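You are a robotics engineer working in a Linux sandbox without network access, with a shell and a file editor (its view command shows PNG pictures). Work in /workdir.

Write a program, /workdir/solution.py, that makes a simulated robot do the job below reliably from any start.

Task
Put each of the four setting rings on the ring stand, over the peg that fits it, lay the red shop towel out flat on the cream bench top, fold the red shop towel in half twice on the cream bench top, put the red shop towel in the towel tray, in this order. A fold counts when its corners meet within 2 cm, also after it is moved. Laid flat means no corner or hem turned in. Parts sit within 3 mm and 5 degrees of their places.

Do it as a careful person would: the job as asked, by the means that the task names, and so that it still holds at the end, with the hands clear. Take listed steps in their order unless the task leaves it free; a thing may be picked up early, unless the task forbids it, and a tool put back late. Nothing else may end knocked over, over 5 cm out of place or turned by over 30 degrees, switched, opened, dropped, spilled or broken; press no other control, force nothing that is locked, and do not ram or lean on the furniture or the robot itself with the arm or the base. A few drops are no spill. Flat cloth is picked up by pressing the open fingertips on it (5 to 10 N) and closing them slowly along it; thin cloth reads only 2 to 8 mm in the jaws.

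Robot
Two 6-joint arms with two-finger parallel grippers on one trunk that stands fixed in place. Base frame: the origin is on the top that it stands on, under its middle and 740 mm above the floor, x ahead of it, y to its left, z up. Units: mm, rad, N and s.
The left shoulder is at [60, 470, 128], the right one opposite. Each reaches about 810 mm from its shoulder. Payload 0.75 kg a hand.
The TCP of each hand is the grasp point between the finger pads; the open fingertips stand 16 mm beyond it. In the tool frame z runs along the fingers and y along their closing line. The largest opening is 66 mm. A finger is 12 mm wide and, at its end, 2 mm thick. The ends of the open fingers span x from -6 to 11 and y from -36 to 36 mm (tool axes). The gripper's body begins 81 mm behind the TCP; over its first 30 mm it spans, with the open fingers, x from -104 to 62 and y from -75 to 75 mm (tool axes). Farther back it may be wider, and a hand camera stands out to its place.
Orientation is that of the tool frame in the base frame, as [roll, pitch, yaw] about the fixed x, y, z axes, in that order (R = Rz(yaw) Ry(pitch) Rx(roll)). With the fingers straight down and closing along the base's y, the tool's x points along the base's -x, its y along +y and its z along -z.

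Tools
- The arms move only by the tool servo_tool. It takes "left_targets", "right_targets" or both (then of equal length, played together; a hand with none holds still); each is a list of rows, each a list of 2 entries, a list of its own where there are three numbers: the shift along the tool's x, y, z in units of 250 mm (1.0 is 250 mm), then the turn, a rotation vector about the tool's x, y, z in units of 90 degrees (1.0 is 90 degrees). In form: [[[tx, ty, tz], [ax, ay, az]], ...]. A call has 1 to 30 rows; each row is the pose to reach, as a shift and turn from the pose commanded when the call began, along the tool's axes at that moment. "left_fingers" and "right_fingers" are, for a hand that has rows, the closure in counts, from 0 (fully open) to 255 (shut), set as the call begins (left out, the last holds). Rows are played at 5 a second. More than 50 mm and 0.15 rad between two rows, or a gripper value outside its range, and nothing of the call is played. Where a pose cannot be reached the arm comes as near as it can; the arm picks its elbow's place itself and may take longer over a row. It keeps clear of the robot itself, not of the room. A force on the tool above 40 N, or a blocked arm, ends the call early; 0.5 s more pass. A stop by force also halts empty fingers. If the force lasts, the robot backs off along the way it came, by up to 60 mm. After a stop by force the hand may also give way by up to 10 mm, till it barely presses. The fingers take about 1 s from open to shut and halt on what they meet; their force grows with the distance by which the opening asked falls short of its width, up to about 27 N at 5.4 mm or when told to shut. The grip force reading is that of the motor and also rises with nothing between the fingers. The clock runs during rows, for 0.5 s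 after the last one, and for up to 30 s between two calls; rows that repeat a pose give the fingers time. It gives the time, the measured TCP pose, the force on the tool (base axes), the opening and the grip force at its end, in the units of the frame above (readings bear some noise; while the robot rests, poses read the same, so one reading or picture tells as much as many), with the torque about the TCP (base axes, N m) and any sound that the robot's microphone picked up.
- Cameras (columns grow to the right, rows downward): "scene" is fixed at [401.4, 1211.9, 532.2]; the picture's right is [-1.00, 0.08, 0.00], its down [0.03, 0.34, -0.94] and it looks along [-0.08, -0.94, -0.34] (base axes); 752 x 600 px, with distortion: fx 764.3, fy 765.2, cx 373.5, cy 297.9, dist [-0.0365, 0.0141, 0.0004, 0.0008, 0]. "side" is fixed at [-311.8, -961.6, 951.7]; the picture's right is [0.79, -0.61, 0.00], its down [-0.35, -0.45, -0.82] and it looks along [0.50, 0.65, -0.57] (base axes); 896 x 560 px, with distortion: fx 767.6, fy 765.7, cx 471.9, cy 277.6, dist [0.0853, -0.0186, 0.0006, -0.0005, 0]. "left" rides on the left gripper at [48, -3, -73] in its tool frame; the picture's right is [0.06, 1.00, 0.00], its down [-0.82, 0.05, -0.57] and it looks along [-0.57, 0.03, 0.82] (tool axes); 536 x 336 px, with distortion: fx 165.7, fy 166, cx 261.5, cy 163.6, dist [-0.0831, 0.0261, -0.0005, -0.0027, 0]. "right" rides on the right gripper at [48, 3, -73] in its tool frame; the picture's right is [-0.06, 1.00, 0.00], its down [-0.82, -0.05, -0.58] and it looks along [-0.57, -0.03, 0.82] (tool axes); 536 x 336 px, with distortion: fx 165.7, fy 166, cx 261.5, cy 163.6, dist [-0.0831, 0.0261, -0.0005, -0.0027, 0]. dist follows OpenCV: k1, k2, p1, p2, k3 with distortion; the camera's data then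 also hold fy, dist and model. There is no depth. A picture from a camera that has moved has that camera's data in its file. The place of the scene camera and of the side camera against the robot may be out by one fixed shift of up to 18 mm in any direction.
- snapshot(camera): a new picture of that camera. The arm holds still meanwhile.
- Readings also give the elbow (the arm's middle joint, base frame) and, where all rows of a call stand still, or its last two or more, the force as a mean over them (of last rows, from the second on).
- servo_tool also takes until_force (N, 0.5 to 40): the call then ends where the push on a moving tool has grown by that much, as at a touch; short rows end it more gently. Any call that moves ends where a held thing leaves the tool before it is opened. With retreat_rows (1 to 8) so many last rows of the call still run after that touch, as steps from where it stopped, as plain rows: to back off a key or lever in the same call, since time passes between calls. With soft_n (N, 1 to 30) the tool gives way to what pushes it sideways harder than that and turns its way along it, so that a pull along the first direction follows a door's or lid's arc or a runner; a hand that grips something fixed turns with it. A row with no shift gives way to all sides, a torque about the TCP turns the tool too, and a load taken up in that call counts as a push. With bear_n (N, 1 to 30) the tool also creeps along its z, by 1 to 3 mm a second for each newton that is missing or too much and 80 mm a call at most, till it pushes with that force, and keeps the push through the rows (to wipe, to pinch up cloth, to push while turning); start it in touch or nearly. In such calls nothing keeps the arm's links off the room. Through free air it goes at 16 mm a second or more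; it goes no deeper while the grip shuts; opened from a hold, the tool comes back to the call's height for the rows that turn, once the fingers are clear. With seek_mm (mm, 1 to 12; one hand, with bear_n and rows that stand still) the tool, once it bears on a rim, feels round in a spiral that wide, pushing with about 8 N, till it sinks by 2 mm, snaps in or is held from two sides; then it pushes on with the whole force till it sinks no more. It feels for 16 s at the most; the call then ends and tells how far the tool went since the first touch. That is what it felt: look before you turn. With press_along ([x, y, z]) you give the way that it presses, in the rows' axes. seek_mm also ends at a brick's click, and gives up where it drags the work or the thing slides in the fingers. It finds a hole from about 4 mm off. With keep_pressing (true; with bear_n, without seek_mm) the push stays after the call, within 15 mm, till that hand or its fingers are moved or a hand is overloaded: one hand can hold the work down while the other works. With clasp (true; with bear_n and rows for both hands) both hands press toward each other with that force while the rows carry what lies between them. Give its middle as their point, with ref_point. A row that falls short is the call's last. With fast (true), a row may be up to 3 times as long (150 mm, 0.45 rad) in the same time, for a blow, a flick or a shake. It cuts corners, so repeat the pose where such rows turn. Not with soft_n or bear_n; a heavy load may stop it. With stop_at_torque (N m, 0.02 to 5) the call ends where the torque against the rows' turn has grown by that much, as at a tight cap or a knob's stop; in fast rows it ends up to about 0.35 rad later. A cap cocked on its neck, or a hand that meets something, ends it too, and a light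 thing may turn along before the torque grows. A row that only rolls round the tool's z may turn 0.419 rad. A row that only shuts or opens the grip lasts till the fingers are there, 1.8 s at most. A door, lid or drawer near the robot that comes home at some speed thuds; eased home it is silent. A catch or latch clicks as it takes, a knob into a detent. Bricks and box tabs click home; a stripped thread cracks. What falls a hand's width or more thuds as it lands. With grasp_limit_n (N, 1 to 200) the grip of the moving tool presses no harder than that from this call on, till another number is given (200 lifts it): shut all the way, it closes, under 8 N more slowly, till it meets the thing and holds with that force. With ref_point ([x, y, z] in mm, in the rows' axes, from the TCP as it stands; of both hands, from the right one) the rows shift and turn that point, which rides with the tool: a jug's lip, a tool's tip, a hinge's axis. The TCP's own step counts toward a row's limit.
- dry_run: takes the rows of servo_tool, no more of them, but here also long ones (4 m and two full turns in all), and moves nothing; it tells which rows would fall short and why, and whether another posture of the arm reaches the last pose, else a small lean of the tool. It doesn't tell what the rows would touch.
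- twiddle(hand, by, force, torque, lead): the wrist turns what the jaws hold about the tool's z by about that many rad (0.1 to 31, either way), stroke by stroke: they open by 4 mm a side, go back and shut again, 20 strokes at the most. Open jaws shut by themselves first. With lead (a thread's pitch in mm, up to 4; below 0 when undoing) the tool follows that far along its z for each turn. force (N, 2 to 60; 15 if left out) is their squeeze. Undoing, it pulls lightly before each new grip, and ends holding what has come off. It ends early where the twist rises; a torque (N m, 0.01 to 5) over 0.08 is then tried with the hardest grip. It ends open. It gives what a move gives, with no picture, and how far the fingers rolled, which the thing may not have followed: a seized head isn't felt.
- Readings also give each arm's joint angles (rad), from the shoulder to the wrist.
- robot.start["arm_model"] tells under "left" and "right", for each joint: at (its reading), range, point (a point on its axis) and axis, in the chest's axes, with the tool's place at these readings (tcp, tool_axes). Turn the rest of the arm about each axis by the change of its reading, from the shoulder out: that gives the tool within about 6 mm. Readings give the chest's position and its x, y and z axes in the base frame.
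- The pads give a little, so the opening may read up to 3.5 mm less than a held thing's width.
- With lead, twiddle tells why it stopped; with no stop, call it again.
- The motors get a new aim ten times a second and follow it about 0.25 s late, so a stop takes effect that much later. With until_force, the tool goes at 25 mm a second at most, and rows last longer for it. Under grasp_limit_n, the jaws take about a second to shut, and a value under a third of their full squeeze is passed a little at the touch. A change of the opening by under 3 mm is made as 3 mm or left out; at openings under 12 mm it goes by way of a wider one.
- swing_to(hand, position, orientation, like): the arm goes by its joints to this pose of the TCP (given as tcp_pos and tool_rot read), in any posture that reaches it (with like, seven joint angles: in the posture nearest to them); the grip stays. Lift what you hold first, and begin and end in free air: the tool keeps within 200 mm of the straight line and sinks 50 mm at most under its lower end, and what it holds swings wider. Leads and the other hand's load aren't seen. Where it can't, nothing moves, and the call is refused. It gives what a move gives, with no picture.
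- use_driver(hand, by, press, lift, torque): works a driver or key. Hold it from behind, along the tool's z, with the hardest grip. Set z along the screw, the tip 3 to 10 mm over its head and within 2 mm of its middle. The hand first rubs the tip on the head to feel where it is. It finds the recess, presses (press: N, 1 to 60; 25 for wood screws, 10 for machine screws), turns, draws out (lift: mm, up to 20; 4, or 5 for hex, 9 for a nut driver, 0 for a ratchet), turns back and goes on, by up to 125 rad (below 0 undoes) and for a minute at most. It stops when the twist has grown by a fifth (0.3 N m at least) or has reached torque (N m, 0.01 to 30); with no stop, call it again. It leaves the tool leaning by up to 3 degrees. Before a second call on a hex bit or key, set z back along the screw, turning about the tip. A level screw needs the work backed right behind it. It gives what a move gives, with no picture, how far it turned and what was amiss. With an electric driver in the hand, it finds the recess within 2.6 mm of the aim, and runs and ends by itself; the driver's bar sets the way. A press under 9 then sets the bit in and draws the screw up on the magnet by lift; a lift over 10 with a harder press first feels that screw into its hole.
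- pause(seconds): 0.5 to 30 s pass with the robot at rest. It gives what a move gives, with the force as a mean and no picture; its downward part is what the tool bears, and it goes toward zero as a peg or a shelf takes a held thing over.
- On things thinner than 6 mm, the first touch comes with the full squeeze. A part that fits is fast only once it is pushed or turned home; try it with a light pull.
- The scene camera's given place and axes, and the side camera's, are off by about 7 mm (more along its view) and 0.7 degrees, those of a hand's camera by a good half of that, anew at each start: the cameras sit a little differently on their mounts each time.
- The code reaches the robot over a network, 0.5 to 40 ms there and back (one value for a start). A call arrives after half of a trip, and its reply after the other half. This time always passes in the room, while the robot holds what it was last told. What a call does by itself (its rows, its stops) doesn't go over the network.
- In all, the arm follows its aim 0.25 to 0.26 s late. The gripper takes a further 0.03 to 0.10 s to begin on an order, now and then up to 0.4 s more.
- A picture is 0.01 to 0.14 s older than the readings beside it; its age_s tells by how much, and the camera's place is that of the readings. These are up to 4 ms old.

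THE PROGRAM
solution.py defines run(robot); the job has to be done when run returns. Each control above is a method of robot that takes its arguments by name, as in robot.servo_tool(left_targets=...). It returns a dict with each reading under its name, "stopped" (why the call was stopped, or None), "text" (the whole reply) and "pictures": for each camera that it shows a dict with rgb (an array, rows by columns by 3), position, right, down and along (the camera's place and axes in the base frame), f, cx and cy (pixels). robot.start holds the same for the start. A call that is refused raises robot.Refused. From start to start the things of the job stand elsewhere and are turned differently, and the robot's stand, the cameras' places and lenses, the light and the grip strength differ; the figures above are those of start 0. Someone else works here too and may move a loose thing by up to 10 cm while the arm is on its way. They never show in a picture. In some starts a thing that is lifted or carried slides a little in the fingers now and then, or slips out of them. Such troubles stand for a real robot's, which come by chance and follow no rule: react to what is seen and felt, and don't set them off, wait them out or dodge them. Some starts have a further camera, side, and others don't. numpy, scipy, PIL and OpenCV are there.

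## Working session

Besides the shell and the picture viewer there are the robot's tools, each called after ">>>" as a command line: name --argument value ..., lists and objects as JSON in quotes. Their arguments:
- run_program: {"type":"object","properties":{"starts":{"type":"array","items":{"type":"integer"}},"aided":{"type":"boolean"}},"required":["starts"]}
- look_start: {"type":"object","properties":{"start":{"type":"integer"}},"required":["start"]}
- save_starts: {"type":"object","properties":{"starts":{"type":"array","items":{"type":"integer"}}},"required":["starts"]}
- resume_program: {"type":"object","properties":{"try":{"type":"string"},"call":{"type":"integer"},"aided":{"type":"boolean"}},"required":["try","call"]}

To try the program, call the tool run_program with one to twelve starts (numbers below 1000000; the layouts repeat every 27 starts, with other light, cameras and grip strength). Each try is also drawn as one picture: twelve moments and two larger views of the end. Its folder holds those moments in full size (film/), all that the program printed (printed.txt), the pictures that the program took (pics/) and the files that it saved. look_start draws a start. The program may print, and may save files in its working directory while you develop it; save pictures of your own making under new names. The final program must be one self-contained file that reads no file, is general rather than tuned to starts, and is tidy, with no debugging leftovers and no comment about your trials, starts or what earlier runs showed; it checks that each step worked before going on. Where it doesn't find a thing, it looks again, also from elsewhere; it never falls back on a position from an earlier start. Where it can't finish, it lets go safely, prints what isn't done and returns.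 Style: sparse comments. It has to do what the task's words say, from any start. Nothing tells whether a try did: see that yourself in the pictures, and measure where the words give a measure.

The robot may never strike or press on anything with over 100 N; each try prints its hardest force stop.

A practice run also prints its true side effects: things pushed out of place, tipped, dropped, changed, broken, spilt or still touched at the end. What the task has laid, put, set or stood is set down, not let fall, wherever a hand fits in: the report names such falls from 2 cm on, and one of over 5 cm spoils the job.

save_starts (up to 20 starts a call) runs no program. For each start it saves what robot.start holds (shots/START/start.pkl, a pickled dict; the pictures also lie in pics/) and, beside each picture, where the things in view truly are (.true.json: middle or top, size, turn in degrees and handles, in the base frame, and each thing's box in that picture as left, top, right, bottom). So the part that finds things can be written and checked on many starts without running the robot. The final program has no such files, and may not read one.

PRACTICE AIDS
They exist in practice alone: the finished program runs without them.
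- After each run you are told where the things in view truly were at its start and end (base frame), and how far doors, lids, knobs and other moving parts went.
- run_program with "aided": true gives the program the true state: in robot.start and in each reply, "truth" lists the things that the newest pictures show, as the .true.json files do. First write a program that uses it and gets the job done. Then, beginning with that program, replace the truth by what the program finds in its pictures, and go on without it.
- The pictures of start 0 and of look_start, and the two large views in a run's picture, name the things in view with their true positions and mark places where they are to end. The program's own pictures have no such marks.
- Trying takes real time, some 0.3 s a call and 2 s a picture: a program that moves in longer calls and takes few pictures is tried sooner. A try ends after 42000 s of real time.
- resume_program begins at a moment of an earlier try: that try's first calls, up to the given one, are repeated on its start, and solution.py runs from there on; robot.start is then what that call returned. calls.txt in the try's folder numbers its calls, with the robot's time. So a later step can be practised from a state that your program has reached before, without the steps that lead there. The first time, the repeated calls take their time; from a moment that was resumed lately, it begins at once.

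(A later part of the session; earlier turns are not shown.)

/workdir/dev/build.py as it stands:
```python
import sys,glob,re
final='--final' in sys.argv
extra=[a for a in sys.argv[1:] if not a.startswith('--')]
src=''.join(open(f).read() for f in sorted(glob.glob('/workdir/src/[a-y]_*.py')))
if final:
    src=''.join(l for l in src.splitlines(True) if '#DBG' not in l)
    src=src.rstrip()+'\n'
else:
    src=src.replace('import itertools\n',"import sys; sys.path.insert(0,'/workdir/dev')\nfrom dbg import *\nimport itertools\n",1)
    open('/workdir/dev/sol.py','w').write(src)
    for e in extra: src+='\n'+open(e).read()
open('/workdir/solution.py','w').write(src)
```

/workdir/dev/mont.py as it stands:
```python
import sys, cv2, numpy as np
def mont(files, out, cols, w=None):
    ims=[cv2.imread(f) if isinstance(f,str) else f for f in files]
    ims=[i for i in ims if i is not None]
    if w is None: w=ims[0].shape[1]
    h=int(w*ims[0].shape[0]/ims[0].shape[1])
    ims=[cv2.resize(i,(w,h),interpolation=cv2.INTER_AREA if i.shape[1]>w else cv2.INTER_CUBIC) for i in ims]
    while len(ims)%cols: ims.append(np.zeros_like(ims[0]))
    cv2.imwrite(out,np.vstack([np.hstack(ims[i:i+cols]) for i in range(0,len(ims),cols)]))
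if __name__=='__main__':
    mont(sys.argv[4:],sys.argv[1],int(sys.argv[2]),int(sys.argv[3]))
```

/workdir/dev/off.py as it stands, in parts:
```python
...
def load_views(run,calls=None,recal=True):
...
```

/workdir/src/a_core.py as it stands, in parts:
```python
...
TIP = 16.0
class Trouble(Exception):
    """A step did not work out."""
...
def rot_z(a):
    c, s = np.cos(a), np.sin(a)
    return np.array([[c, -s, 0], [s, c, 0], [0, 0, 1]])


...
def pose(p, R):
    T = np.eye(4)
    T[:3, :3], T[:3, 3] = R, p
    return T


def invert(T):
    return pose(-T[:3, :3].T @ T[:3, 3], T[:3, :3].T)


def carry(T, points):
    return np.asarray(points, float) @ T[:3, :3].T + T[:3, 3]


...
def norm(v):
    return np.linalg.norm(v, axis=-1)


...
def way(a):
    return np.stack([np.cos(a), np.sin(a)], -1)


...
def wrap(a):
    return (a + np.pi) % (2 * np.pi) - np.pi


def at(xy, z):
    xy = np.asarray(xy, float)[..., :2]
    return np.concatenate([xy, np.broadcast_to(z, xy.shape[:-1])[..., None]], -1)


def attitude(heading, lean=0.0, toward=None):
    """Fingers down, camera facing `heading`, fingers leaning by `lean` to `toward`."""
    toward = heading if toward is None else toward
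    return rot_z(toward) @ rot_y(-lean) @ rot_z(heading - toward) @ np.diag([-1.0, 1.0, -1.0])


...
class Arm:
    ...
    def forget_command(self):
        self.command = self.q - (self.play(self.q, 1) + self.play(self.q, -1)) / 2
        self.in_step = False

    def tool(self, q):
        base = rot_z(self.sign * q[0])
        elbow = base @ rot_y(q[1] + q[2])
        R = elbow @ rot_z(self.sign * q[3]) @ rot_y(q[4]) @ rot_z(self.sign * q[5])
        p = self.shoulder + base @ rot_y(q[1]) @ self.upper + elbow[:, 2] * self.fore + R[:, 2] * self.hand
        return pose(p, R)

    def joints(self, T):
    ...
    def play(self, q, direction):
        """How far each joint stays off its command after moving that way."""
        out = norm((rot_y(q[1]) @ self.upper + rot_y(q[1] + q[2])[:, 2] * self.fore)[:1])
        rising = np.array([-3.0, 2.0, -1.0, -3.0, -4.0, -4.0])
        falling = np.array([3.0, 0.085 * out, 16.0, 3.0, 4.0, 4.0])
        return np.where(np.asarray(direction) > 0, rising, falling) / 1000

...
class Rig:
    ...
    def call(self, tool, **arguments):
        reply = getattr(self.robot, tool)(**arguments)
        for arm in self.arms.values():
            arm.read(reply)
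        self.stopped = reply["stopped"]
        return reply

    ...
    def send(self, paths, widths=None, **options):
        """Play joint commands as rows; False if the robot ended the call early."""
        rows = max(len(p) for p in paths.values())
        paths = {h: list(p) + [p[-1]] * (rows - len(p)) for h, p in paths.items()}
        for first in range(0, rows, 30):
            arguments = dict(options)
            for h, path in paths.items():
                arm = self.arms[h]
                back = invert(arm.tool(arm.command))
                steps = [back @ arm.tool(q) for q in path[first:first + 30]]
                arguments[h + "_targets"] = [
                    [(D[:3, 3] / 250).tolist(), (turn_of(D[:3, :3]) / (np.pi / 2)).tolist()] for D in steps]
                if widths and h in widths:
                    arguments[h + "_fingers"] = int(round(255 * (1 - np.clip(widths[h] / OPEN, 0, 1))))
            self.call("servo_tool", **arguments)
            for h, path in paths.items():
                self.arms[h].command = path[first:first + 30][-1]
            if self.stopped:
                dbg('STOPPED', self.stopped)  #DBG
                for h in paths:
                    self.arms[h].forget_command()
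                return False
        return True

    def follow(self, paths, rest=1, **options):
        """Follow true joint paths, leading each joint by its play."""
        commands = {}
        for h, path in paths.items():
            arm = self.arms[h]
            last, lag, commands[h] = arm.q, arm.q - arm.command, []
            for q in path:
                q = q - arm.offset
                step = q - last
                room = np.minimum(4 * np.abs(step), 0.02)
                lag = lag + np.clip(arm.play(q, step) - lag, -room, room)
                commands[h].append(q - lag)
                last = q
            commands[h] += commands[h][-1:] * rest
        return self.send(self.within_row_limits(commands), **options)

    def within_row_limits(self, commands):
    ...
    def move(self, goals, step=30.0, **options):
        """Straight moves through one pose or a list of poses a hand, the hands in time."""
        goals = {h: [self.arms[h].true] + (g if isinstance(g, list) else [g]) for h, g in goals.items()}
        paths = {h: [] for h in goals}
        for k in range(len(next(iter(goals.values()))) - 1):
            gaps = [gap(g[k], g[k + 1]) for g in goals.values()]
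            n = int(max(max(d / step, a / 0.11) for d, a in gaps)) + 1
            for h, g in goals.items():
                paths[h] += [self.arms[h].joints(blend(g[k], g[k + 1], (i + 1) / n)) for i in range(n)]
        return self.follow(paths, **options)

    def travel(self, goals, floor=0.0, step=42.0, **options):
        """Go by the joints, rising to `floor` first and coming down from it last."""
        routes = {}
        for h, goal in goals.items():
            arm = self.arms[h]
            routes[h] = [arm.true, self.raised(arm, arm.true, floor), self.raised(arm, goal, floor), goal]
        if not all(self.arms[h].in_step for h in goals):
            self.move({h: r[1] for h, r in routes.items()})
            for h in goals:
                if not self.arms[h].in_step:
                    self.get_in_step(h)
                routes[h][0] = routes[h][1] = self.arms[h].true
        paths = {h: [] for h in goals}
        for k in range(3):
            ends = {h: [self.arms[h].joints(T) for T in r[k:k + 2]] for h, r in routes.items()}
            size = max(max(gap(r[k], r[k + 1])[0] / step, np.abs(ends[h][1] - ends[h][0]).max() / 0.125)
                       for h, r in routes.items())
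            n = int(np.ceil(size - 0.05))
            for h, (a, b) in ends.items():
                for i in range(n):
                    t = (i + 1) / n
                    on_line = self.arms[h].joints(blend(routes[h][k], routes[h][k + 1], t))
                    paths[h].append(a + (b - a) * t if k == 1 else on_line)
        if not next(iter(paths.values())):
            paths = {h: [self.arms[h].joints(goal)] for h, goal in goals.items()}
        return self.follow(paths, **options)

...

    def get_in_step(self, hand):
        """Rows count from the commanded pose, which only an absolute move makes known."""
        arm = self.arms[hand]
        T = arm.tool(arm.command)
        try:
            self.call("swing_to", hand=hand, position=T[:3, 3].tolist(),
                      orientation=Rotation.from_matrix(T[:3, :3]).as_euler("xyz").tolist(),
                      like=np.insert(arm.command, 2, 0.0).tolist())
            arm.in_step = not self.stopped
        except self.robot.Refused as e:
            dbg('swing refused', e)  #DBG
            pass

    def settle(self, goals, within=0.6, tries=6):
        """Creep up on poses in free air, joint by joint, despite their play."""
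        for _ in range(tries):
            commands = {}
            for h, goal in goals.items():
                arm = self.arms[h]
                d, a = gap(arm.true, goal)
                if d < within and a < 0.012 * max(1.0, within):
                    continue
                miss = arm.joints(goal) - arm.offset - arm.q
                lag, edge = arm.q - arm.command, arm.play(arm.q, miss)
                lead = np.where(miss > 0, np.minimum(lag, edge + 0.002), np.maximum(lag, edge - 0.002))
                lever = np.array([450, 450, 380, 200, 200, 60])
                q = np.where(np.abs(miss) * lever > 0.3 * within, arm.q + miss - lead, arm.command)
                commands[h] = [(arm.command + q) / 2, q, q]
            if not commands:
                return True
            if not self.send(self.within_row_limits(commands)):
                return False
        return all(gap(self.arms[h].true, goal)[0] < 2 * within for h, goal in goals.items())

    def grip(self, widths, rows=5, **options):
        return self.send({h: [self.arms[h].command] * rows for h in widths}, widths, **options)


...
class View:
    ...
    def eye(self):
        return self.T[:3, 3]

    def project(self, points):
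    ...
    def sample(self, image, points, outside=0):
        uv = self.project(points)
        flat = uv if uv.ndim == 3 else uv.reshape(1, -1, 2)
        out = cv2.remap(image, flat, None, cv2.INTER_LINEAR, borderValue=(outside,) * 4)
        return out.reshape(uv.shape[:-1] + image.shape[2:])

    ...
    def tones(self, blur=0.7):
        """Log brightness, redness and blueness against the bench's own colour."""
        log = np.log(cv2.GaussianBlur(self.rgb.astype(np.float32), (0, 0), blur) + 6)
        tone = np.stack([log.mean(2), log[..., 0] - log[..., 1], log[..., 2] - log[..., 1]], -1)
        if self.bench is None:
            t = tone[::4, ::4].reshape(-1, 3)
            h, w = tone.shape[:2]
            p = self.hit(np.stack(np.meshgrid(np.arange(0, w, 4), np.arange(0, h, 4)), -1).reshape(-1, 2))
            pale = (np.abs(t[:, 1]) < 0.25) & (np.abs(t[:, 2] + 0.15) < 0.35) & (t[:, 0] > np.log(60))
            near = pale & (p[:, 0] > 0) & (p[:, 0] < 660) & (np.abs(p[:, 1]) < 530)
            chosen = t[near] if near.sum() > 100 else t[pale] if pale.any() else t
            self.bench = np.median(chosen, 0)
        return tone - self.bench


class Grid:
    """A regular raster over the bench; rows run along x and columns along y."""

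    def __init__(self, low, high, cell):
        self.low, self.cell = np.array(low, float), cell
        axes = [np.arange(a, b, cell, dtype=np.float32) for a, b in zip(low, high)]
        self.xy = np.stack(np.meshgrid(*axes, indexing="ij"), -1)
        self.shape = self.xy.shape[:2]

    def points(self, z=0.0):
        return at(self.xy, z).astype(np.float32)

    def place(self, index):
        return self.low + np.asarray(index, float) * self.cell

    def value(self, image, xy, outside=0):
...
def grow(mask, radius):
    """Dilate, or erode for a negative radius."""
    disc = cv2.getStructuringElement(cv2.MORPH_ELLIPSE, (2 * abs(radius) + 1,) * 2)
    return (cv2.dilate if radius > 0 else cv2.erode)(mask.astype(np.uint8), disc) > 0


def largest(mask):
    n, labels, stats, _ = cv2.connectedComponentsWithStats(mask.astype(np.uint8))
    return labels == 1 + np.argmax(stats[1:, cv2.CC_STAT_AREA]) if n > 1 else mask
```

View /tmp/m.png

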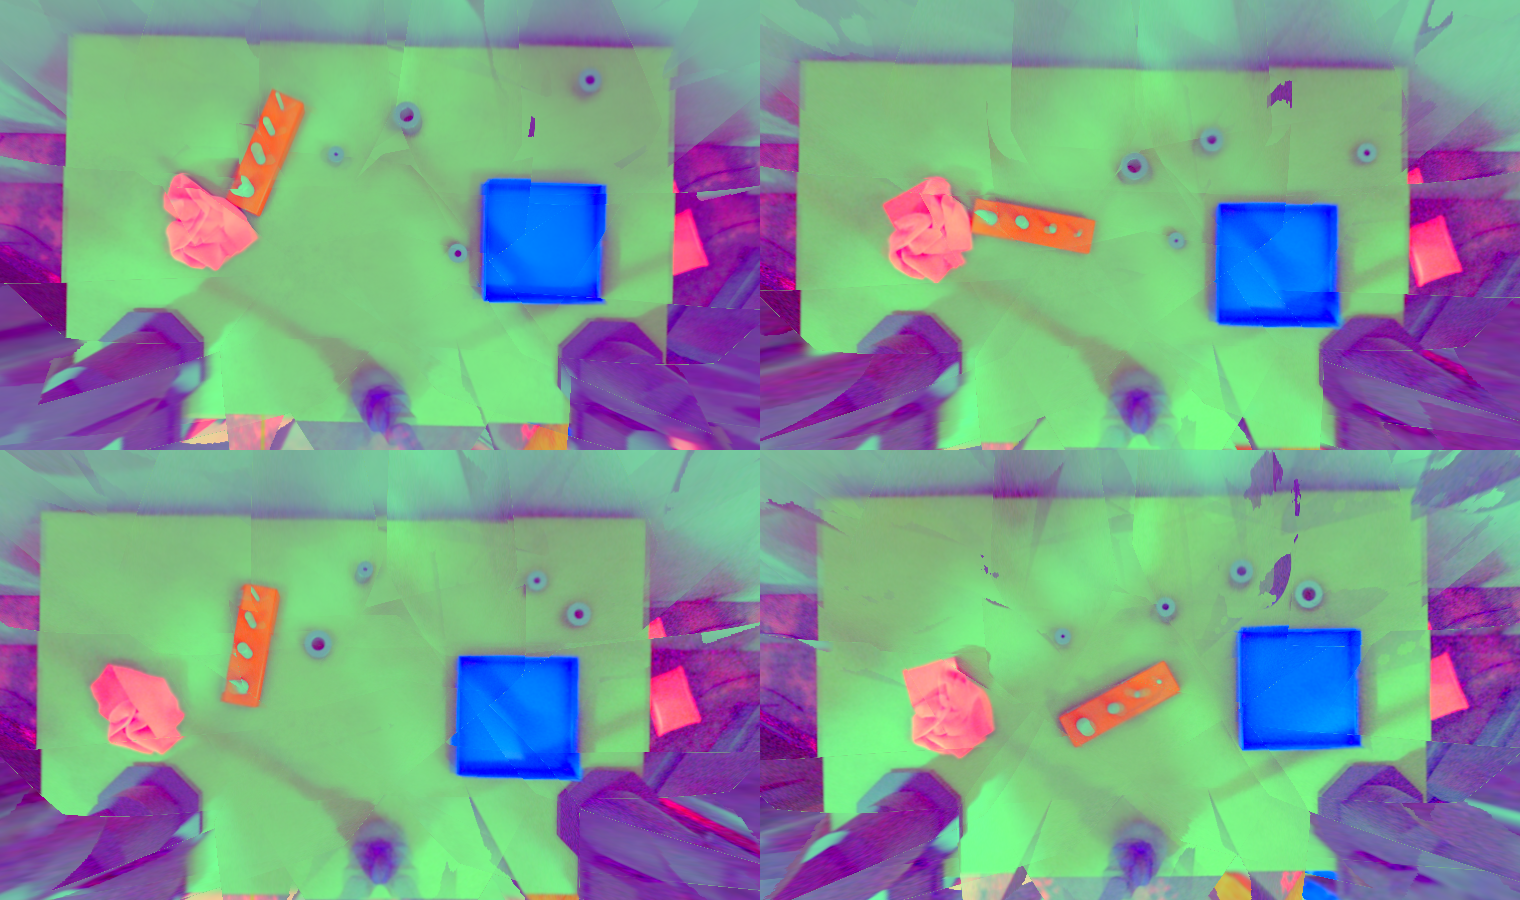

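```bash
cd /workdir/src; python3 - <<'E'
s=open('a_core.py').read()
old=s[s.index("            self.call(\"servo_tool\", **arguments)"):s.index("    def follow(self")]
new='''            self.call("servo_tool", **arguments)
            for h, path in paths.items():
                self.arms[h].command = path[first:first + 30][-1]
                if self.stopped or "bear_n" in options:
                    self.arms[h].forget_command()
            if self.stopped and "seek_mm" not in options:
                raise Trouble(self.stopped)

'''
s=s.replace(old,new).replace('"""Play joint commands as rows; False if the robot ended the call early."""','"""Play joint commands as rows."""')
s=s.replace("        return self.send(self.within_row_limits(commands), **options)","        self.send(self.within_row_limits(commands), **options)")
s=s.replace("        return self.follow(paths, **options)","        self.follow(paths, **options)")
s=s.replace("        return self.send({h: [self.arms[h].command] * rows","        self.send({h: [self.arms[h].command] * rows")
s=s.replace('''                if not self.arms[h].in_step:
                    self.get_in_step(h)
''','''                self.get_in_step(h)
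''')
old=s[s.index("    def get_in_step"):s.index("    def settle")]
new='''    def get_in_step(self, hand, goal=None):
        """Rows count from the commanded pose, which only an absolute move makes known."""
        arm = self.arms[hand]
        if goal is None and arm.in_step:
            return
        q = arm.command
        if goal is not None:
            q = arm.joints(goal) - arm.offset
            q = q - arm.play(q, q - arm.q)
        T = arm.tool(q)
        try:
            self.call("swing_to", hand=hand, position=T[:3, 3].tolist(), like=np.insert(q, 2, 0.0).tolist(),
                      orientation=Rotation.from_matrix(T[:3, :3]).as_euler("xyz").tolist())
        except self.robot.Refused as e:
            dbg('swing refused', e)  #DBG
            return None if goal is None else self.move({hand: goal}, step=10)
        arm.command, arm.in_step = q, True
        if self.stopped:
            arm.forget_command()
            raise Trouble(self.stopped)

'''
s=s.replace(old,new).replace("except self.robot.Refused as e:\n            dbg('swing refused', e)","except self.robot.Refused:\n            dbg('swing refused')")
old=s[s.index("            if not commands:\n                return True"):s.index("    def grip(")]
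new='''            if not commands:
                break
            self.send(self.within_row_limits(commands))

'''
s=s.replace(old,new).replace("def settle(self, goals, within=0.6, tries=6)","def settle(self, goals, within=1.5, tries=3)")
s=s.replace('''        return tone - self.bench

''','''        return tone - self.bench

    def unhidden(self, blur=0.7):
        """The tones, unknown where the robot hides the scene."""
        tone = self.tones(blur)
        light, red, blue = np.moveaxis(self.tones(1.3), -1, 0)
        dark = (np.abs(red) < 0.2) & (np.abs(blue) < 0.35) & ((light < -1.25) | (light < -0.6) & (blue > 0.045))
        labels = cv2.connectedComponents(dark.astype(np.uint8))[1]
        rim = np.unique(np.r_[labels[0], labels[-1], labels[:, 0], labels[:, -1]])
        tone[grow(grow(np.isin(labels, rim[rim > 0]), 6), -3)] = np.nan
        return tone

    def cover(self, points):
        """Mask of the hull of some points in the picture."""
        hull = cv2.convexHull(np.round(self.project(points)).astype(np.int32).reshape(-1, 2))
        return cv2.fillConvexPoly(np.zeros(self.rgb.shape[:2], np.uint8), hull, 1) > 0

''')
s=s.replace('''def at(xy, z):''','''def across(v):
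    return np.stack([-v[..., 1], v[..., 0]], -1)


def at(xy, z):''')
s=s.replace('''def attitude(''','''def frame(place):
    """The pose of a thing that stands at (x, y, turn)."""
    return pose(at(place, 0.0), rot_z(place[2]))


def compass(n):
    return way(np.arange(n) * 2 * np.pi / n)


def attitude(''')
open('a_core.py','w').write(s)
E
cat > c_scene.py <<'E'
# ---------------------------------------------------------------- the things on the bench

RINGS = ("tiny", "small", "middle", "large")
OUTER = np.array([16.0, 19.0, 23.0, 27.0])
BORE = np.array([4.0, 7.0, 10.0, 14.0])
PEG_AT = np.array([-92.0, -40.0, 18.0, 84.0])
RING_HIGH, BASE_HIGH, PEG_HIGH, TRAY_HIGH, HEAP_HIGH = 16.0, 20.0, 42.0, 30.0, 85.0
STAND_HALF = np.array([120.0, 34.0])
TRAY_HALF = np.array([117.5, 117.5])

# weights on the tones that read about 1 on the thing and 0 beside it
STEEL, BRIGHT = np.array([0, -6.0, 6.0]), np.array([1.2, 0, 0])
BROWN, BLUE = np.array([0, 1.6, -1.6]), np.array([0, -0.8, 0.8])


def is_red(tone):
    return tone[..., 1] + tone[..., 2] - np.maximum(tone[..., 2] - 0.15, 0) * 2 > 0.36


def top_view(views, grid, z):
    """The tones at height z, each place from the views that show it best."""
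    points = grid.points(z)
    total, weights = 0.0, 1e-12
    for view in views:
        tone = view.sample(view.unhidden(), points, np.nan)
        weight = np.isfinite(tone[..., :1]) / np.maximum(view.grain(points), 0.3)[..., None] ** 6
        total, weights = total + np.nan_to_num(tone) * weight, weights + weight
    return (total / weights).astype(np.float32), weights[..., 0] > 1e-6


def fit_outline(views, outline, place, reaches=(10, 5, 2.5, 2), hide=None):
    """Snap a modelled outline to the edges in the pictures; gives the place and how many points agree."""
    place = np.array(place, float)
    tones = [view.unhidden(0.6) for view in views]
    for view, tone in zip(views, tones):
        if hide is not None:
            tone[view.cover(hide)] = np.nan
    agree, seen = 0, 1
    for reach in reaches:
        rows, seen = [], 1
        for view, tone in zip(views, tones):
            points, normals, weights = outline(view.eye, place)
            grain = view.grain(points)
            t = np.linspace(-1, 1, 41) * (reach + 1.5 * grain[:, None])
            profile = view.sample(tone, points[:, None] + at(normals, 0)[:, None] * t[..., None], np.nan)
            profile = np.einsum("ntc,nc->nt", profile, weights)
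            k = int(np.clip(np.median(grain / (t[:, 1] - t[:, 0])), 1, 10))
            fall = np.nan_to_num(profile[:, :-2 * k] - profile[:, 2 * k:])
            ridge = np.maximum(fall - 0.75 * fall.max(1, keepdims=True), 0) + 1e-9
            offset = np.sum(ridge * t[:, k:-k], 1) / ridge.sum(1)
            visible = np.isfinite(profile[:, 20]) & (grain < 4)
            lever = np.sum(across(points[:, :2] - place[:2]) * normals, 1)
            rows.append(np.c_[normals, lever, offset, 0.3 + 0.35 * grain][visible & (fall.max(1) > 0.25)])
            seen += visible.sum()
        rows = np.vstack(rows)
        if len(rows) < 8:
            return place, 0, 0.0
        step = np.zeros(3)
        for scale in (reach, reach / 2, reach / 4, reach / 4):
            weight = 1 / rows[:, 4] / np.hypot(1, (rows[:, 3] - rows[:, :3] @ step) / max(scale, 0.7))
            A = rows[:, :3] * weight[:, None]
            step = np.linalg.solve(A.T @ A + np.diag([0.05, 0.05, 100]), A.T @ (rows[:, 3] * weight))
        place = place + step
        agree = np.sum(np.abs(rows[:, 3] - rows[:, :3] @ step) < 1.6 * rows[:, 4] + 0.2)
    return place, agree, agree / seen


def box_outline(eye, place, half, high, weights):
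    points, normals = [], []
    for normal in np.round(compass(4)):
        reach = np.abs(across(normal)) @ half - 6
        edge = carry(frame(place), at(normal * half + np.outer(np.arange(-reach, reach, 9), across(normal)), 0))
        normal = frame(place)[:2, :2] @ normal
        points.append(at(edge, 0.0 if (eye - edge[0])[:2] @ normal > 0 else high))
        normals.append(np.tile(normal, (len(edge), 1)))
    points = np.vstack(points)
    return points, np.vstack(normals), np.tile(weights, (len(points), 1))


def tray_outline(eye, place):
    return box_outline(eye, place, TRAY_HALF, TRAY_HIGH, BLUE)


def pegs_of(stand):
    return stand[:2] + np.outer(PEG_AT, way(stand[2]))


def stand_outline(eye, place, seated=()):
    parts = [box_outline(eye, place, STAND_HALF - 0.7, BASE_HIGH, BROWN)]
    normals = compass(24)
    for i, centre in enumerate(pegs_of(place)):
        radius, high = (OUTER[i], BASE_HIGH + RING_HIGH) if i in seated else (BORE[i], PEG_HIGH - 1)
        facing = (eye[:2] - centre) @ normals.T > radius
        points = at(centre + radius * normals, np.where(facing, BASE_HIGH, high))
        parts.append((points, -normals, np.tile(BROWN, (len(points), 1))))
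    return [np.vstack(p) for p in zip(*parts)]


def fit_ring(view, i, centre, reaches=(3, 1.5, 1.5)):
    """Refine the middle of a ring's top face; also gives the share of its edges that is there."""
    normals = compass(36)

    def outline(eye, place):
        points = at(place[:2] + np.vstack([(OUTER[i] - 0.3) * normals, (BORE[i] - 0.3) * normals]), centre[2])
        return points, np.vstack([normals, -normals]), np.repeat([STEEL, BRIGHT], len(normals), 0)

    place, agree, share = fit_outline([view], outline, [centre[0], centre[1], 0.0], reaches)
    return at(place, centre[2]), share * (agree > 15)


def ring_likeness(tone, cell):
    """For each size, how much each place of a top view looks like that ring."""
    steel = np.clip(tone @ STEEL, 0, 1) * (tone[..., 2] < 0.3) * (tone[..., 0] > -1.2)
    light = np.clip(tone[..., 0], -1.3, 0.1)
    span = np.arange(-int(34 / cell), int(34 / cell) + 1) * cell
    r = np.hypot(*np.meshgrid(span, span))

    def mean(image, inner, outer):
        kernel = np.clip(np.minimum(r - inner, outer - r) / cell + 0.5, 0, 1)
        return cv2.filter2D(image.astype(np.float32), -1, kernel / kernel.sum())

    scores = []
    for outer, bore in zip(OUTER, BORE):
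        face = mean(steel, outer - 4, outer - 0.5) - mean(steel, outer + 1, outer + 4.5)
        hole = mean(light, bore + 0.5, bore + 3.5) - mean(light, bore - 3.5, bore - 0.5)
        scores.append(np.sqrt(np.maximum(face, 0) * np.clip(hole / 0.5, 0, 1)) * mean(steel, bore + 2, outer - 2))
    return np.array(scores)


def spot_rings(views, grid, allowed, z=RING_HIGH):
    """Places that look like rings, each with its likeness to the four sizes."""
    tone, seen = top_view(views, grid, z)
    scores = ring_likeness(tone, grid.cell) * (allowed & seen)
    found = []
    for _ in range(6):
        i, j = np.unravel_index(scores.max(0).argmax(), grid.shape)
        if scores[:, i, j].max() < 0.2:
            break
        near = norm(grid.xy - grid.xy[i, j])
        found.append((at(grid.xy[i, j], z), scores[:, near < 5].max(1)))
        scores[:, near < 28] = 0
    return found


def rectangle_of(grid, mask):
    """Middle, direction of the long side and the two lengths of a blob."""
    (x, y), (a, b), turn = cv2.minAreaRect(grid.xy[mask])
    return np.array([x, y, np.radians(turn) + (0 if a > b else np.pi / 2)]), max(a, b), min(a, b)


def box_gap(points, place, half, high):
    local = np.abs(carry(invert(frame(place)), points)[..., :2]) - half
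    return solid_gap(np.concatenate([local, points[..., 2:] - high], -1))


def post_gap(points, centre, radius, high):
    return solid_gap(np.stack([norm(points[..., :2] - centre[:2]) - radius, points[..., 2] - high], -1))


def solid_gap(d):
    return norm(np.maximum(d, 0)) + np.minimum(d.max(-1), 0)


def hand_points(width):
    """Points on the outside of a hand, in its tool frame."""
    points = [(x, side * (width / 2 + y), TIP - s)
              for s in (0, 5, 11, 18, 27, 40, 60, 80) for side in (1, -1)
              for x in (-6 - 0.15 * s, 0, 6 + 0.3 * s) for y in (0, min(2 + 0.42 * s, 34))]
    points += itertools.product((-35, 35), (-75, -38, 0, 38, 75), (-81, -111))
    points += [(x, y, z) for x, z in ((-70, -85), (-104, -85), (-125, -115), (-100, -140)) for y in (-25, 25)]
    points += itertools.product((48, 66), (-15, 15), (-70, -100))
    points += itertools.product((-40, 40), (-40, 40), (-150, -200))
    return np.array(points, float)


class World:
    """Where things were last seen."""

    def __init__(self, arms):
        self.bases = [arm.shoulder[:2] for arm in arms.values()]
        self.low = self.high = self.tray = self.stand = self.heap = None
        self.rings, self.seated = {}, set()

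    def on_bench(self, xy, margin=0.0):
        xy = np.asarray(xy)[..., :2]
        return np.all((xy > self.low + margin) & (xy < self.high - margin), -1)

    def robot_gap(self, points):
        gaps = [post_gap(points, np.zeros(2), 58, 170), post_gap(points, np.zeros(2), 28, 2000)]
        for base in self.bases:
            gaps += [post_gap(points, base, 135, 25), post_gap(points, base, 95, 200)]
        return np.min(gaps, 0)

    def gap(self, points, skip=()):
        """Distance of points from all that stands on or behind the bench."""
        gaps = [self.robot_gap(points), self.high[0] + 15 - points[..., 0]]
        if "tray" not in skip:
            gaps.append(box_gap(points, self.tray, TRAY_HALF, TRAY_HIGH))
        if "stand" not in skip:
            gaps.append(box_gap(points, self.stand, STAND_HALF, BASE_HIGH))
        for i, peg in enumerate(pegs_of(self.stand)):
            if ("peg", i) not in skip:
                gaps.append(post_gap(points, peg, BORE[i], PEG_HIGH))
            if i in self.seated and ("peg", i) not in skip:
                gaps.append(post_gap(points, peg, OUTER[i], BASE_HIGH + RING_HIGH))
        gaps += [post_gap(points, p, OUTER[i], p[2]) for i, p in self.rings.items() if ("ring", i) not in skip]
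        if self.heap is not None and "towel" not in skip:
            gaps += [post_gap(points, p, 14, p[2]) for p in self.heap]
        return np.min(gaps, 0)

    def read(self, views):
        """Find everything in pictures of the whole bench; gives the names of what is missing."""
        grid = Grid((-60, -760), (800, 760), 2.0)
        tone, seen = top_view(views, grid, 0.0)
        bare = seen & (norm(tone[..., 1:]) < 0.06) & (tone[..., 0] > -0.7)
        bare = largest(grow(grow(bare, 4), -9))
        rows, columns = np.flatnonzero(bare.sum(1) > 200), np.flatnonzero(bare.sum(0) > 80)
        if len(rows) < 200 or len(columns) < 400:
            return ["bench"]
        self.low = grid.place([0, columns[0] - 5])
        self.high = grid.place([rows[-1] + 5, columns[-1] + 5])
        grid = Grid(self.low, self.high, 1.5)
        free = self.robot_gap(grid.points(5.0)) > 0
        tone, _ = top_view(views, grid, BASE_HIGH)
        missing = [name for name, found in (("tray", self.find_tray(views, grid, tone)),
                                            ("stand", self.find_stand(views, grid, tone))) if not found]
        if "stand" not in missing:
            free &= box_gap(grid.points(5.0), self.stand, STAND_HALF, BASE_HIGH) > 0
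        self.find_heap(grid, tone)
        self.name_rings(spot_rings(views, grid, free))
        return missing + [RINGS[i] + " ring" for i in range(4) if i not in self.rings and i not in self.seated]

    def find_tray(self, views, grid, tone):
        blue = largest(grow(grow(tone @ BLUE > 0.5, -1), 4))
        if blue.sum() * grid.cell ** 2 < 15000:
            return False
        place, agree, share = fit_outline(views, tray_outline, rectangle_of(grid, blue)[0], (25, 12, 5, 3))
        if share > 0.4:
            self.tray = place
        return share > 0.4

    def find_stand(self, views, grid, tone):
        brown = largest(grow(grow((tone[..., 1] > 0.17) & (tone[..., 2] < -0.08), 2), -4))
        if brown.sum() * grid.cell ** 2 < 3000:
            return False
        rough = rectangle_of(grid, brown)[0]
        fits = [self.fit_stand(views, rough + [*(shift * way(rough[2])), turn], (14, 7, 3, 2))
                for turn in (0, np.pi) for shift in (0, -25, 25)]
        place, agree, share = max(fits, key=lambda fit: fit[1])
        if share > 0.4:
            self.stand = place
        return share > 0.4

    def fit_stand(self, views, place, reaches, hide=None):
        near = sorted(views, key=lambda view: norm(view.eye - at(place, 0)))[:6]
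        return fit_outline(near, lambda eye, p: stand_outline(eye, p, self.seated), place, reaches, hide)

    def find_heap(self, grid, tone):
        """The towel as a set of posts, higher toward its middle."""
        red = largest(grow(is_red(tone), -2))
        self.heap = None
        if red.sum() * grid.cell ** 2 > 4000:
            depth = cv2.distanceTransform(red.astype(np.uint8), cv2.DIST_L2, 5) * grid.cell
            every = np.s_[::int(20 / grid.cell), ::int(20 / grid.cell)]
            self.heap = at(grid.xy[every], np.minimum(40 + 2 * depth[every], HEAP_HIGH))[red[every]]

    def name_rings(self, found):
        loose = [i for i in range(4) if i not in self.seated]
        found = found + [(None, np.zeros(4))] * len(loose)
        best = max(itertools.permutations(range(len(found)), len(loose)),
                   key=lambda order: sum(found[k][1][i] for i, k in zip(loose, order)))
        self.rings = {i: found[k][0] for i, k in zip(loose, best) if found[k][1][i] > 0.2}


E
cd ../dev; python3 build.py; cat > t8.py <<'E'
from off import *
for st in (0,1,2,3,4,5,6,7,8,9,10,15):
    V=load_views('005_start%d'%st); T=V[0].truth; t0=time.time()
    W=World({v.arm.name:v.arm for v in V}); m=W.read(V[:20]); b=T['cream bench top_top']['top']
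    P=np.array([T[n+' setting ring']['centre'][:2] for n in RINGS]); E=np.array([W.rings.get(i,np.zeros(3))[:2] for i in range(4)])
    th=np.sum(across(P)*(E-P))/np.sum(P*P); Rz=rot_z(th)[:2,:2]
    print(st,m,'%.1fs'%(time.time()-t0),'bench',W.low[1]-b[1]+615,W.high-[b[0]+395,b[1]+615],'rings',norm(E-P@Rz.T),'tray',W.tray[:2]-Rz@T['towel tray']['centre'][:2],'stand',W.stand[:2]-Rz@T['ring stand']['centre'][:2],round(np.degrees(wrap(W.stand[2]-th-np.radians(T['ring stand']['yaw']))),1),len(W.heap))
    out=[]
    for i in range(4):
        v=min(V[20:],key=lambda v:norm(v.tool[:2,3]+70*v.tool[:2,2]-P[i]))
        out.append([fit_ring(v,k,W.rings[i])[1] for k in range(4)]); 
    print('   ',np.array(out).ravel(), [np.round(W.fit_stand([v],W.stand,(5,2.5,2))[1:],2) for v in V[24:]], np.ptp([v.bench for v in V if v.arm.name=='left' and v.bench is not None],axis=0))
E
python3 t8.py
```

```text
0 [] 4.0s bench -13.0 [10. -7.] rings [0.7  1.56 1.08 0.86] tray [-1.39 -1.25] stand [ 1.56 -0.04] 0.1 55
    [0.99 0.26 0.   0.   0.44 0.9  0.   0.   0.   0.47 0.97 0.29 0.   0.   0.32 0.93] [array([137.  ,   0.96]), array([124.  ,   0.98]), array([114.  ,   0.88])] [0.18 0.01 0.01]Traceback (most recent call last):
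  File "/workdir/dev/t8.py", line 7, in <module>
    print(st,m,'%.1fs'%(time.time()-t0),'bench',W.low[1]-b[1]+615,W.high-[b[0]+395,b[1]+615],'rings',norm(E-P@Rz.T),'tray',W.tray[:2]-Rz@T['towel tray']['centre'][:2],'stand',W.stand[:2]-Rz@T['ring stand']['centre'][:2],round(np.degrees(wrap(W.stand[2]-th-np.radians(T['ring stand']['yaw']))),1),len(W.heap))
                                                                                                                           ~~~~~~^^^^
TypeError: 'NoneType' object is not subscriptable
```

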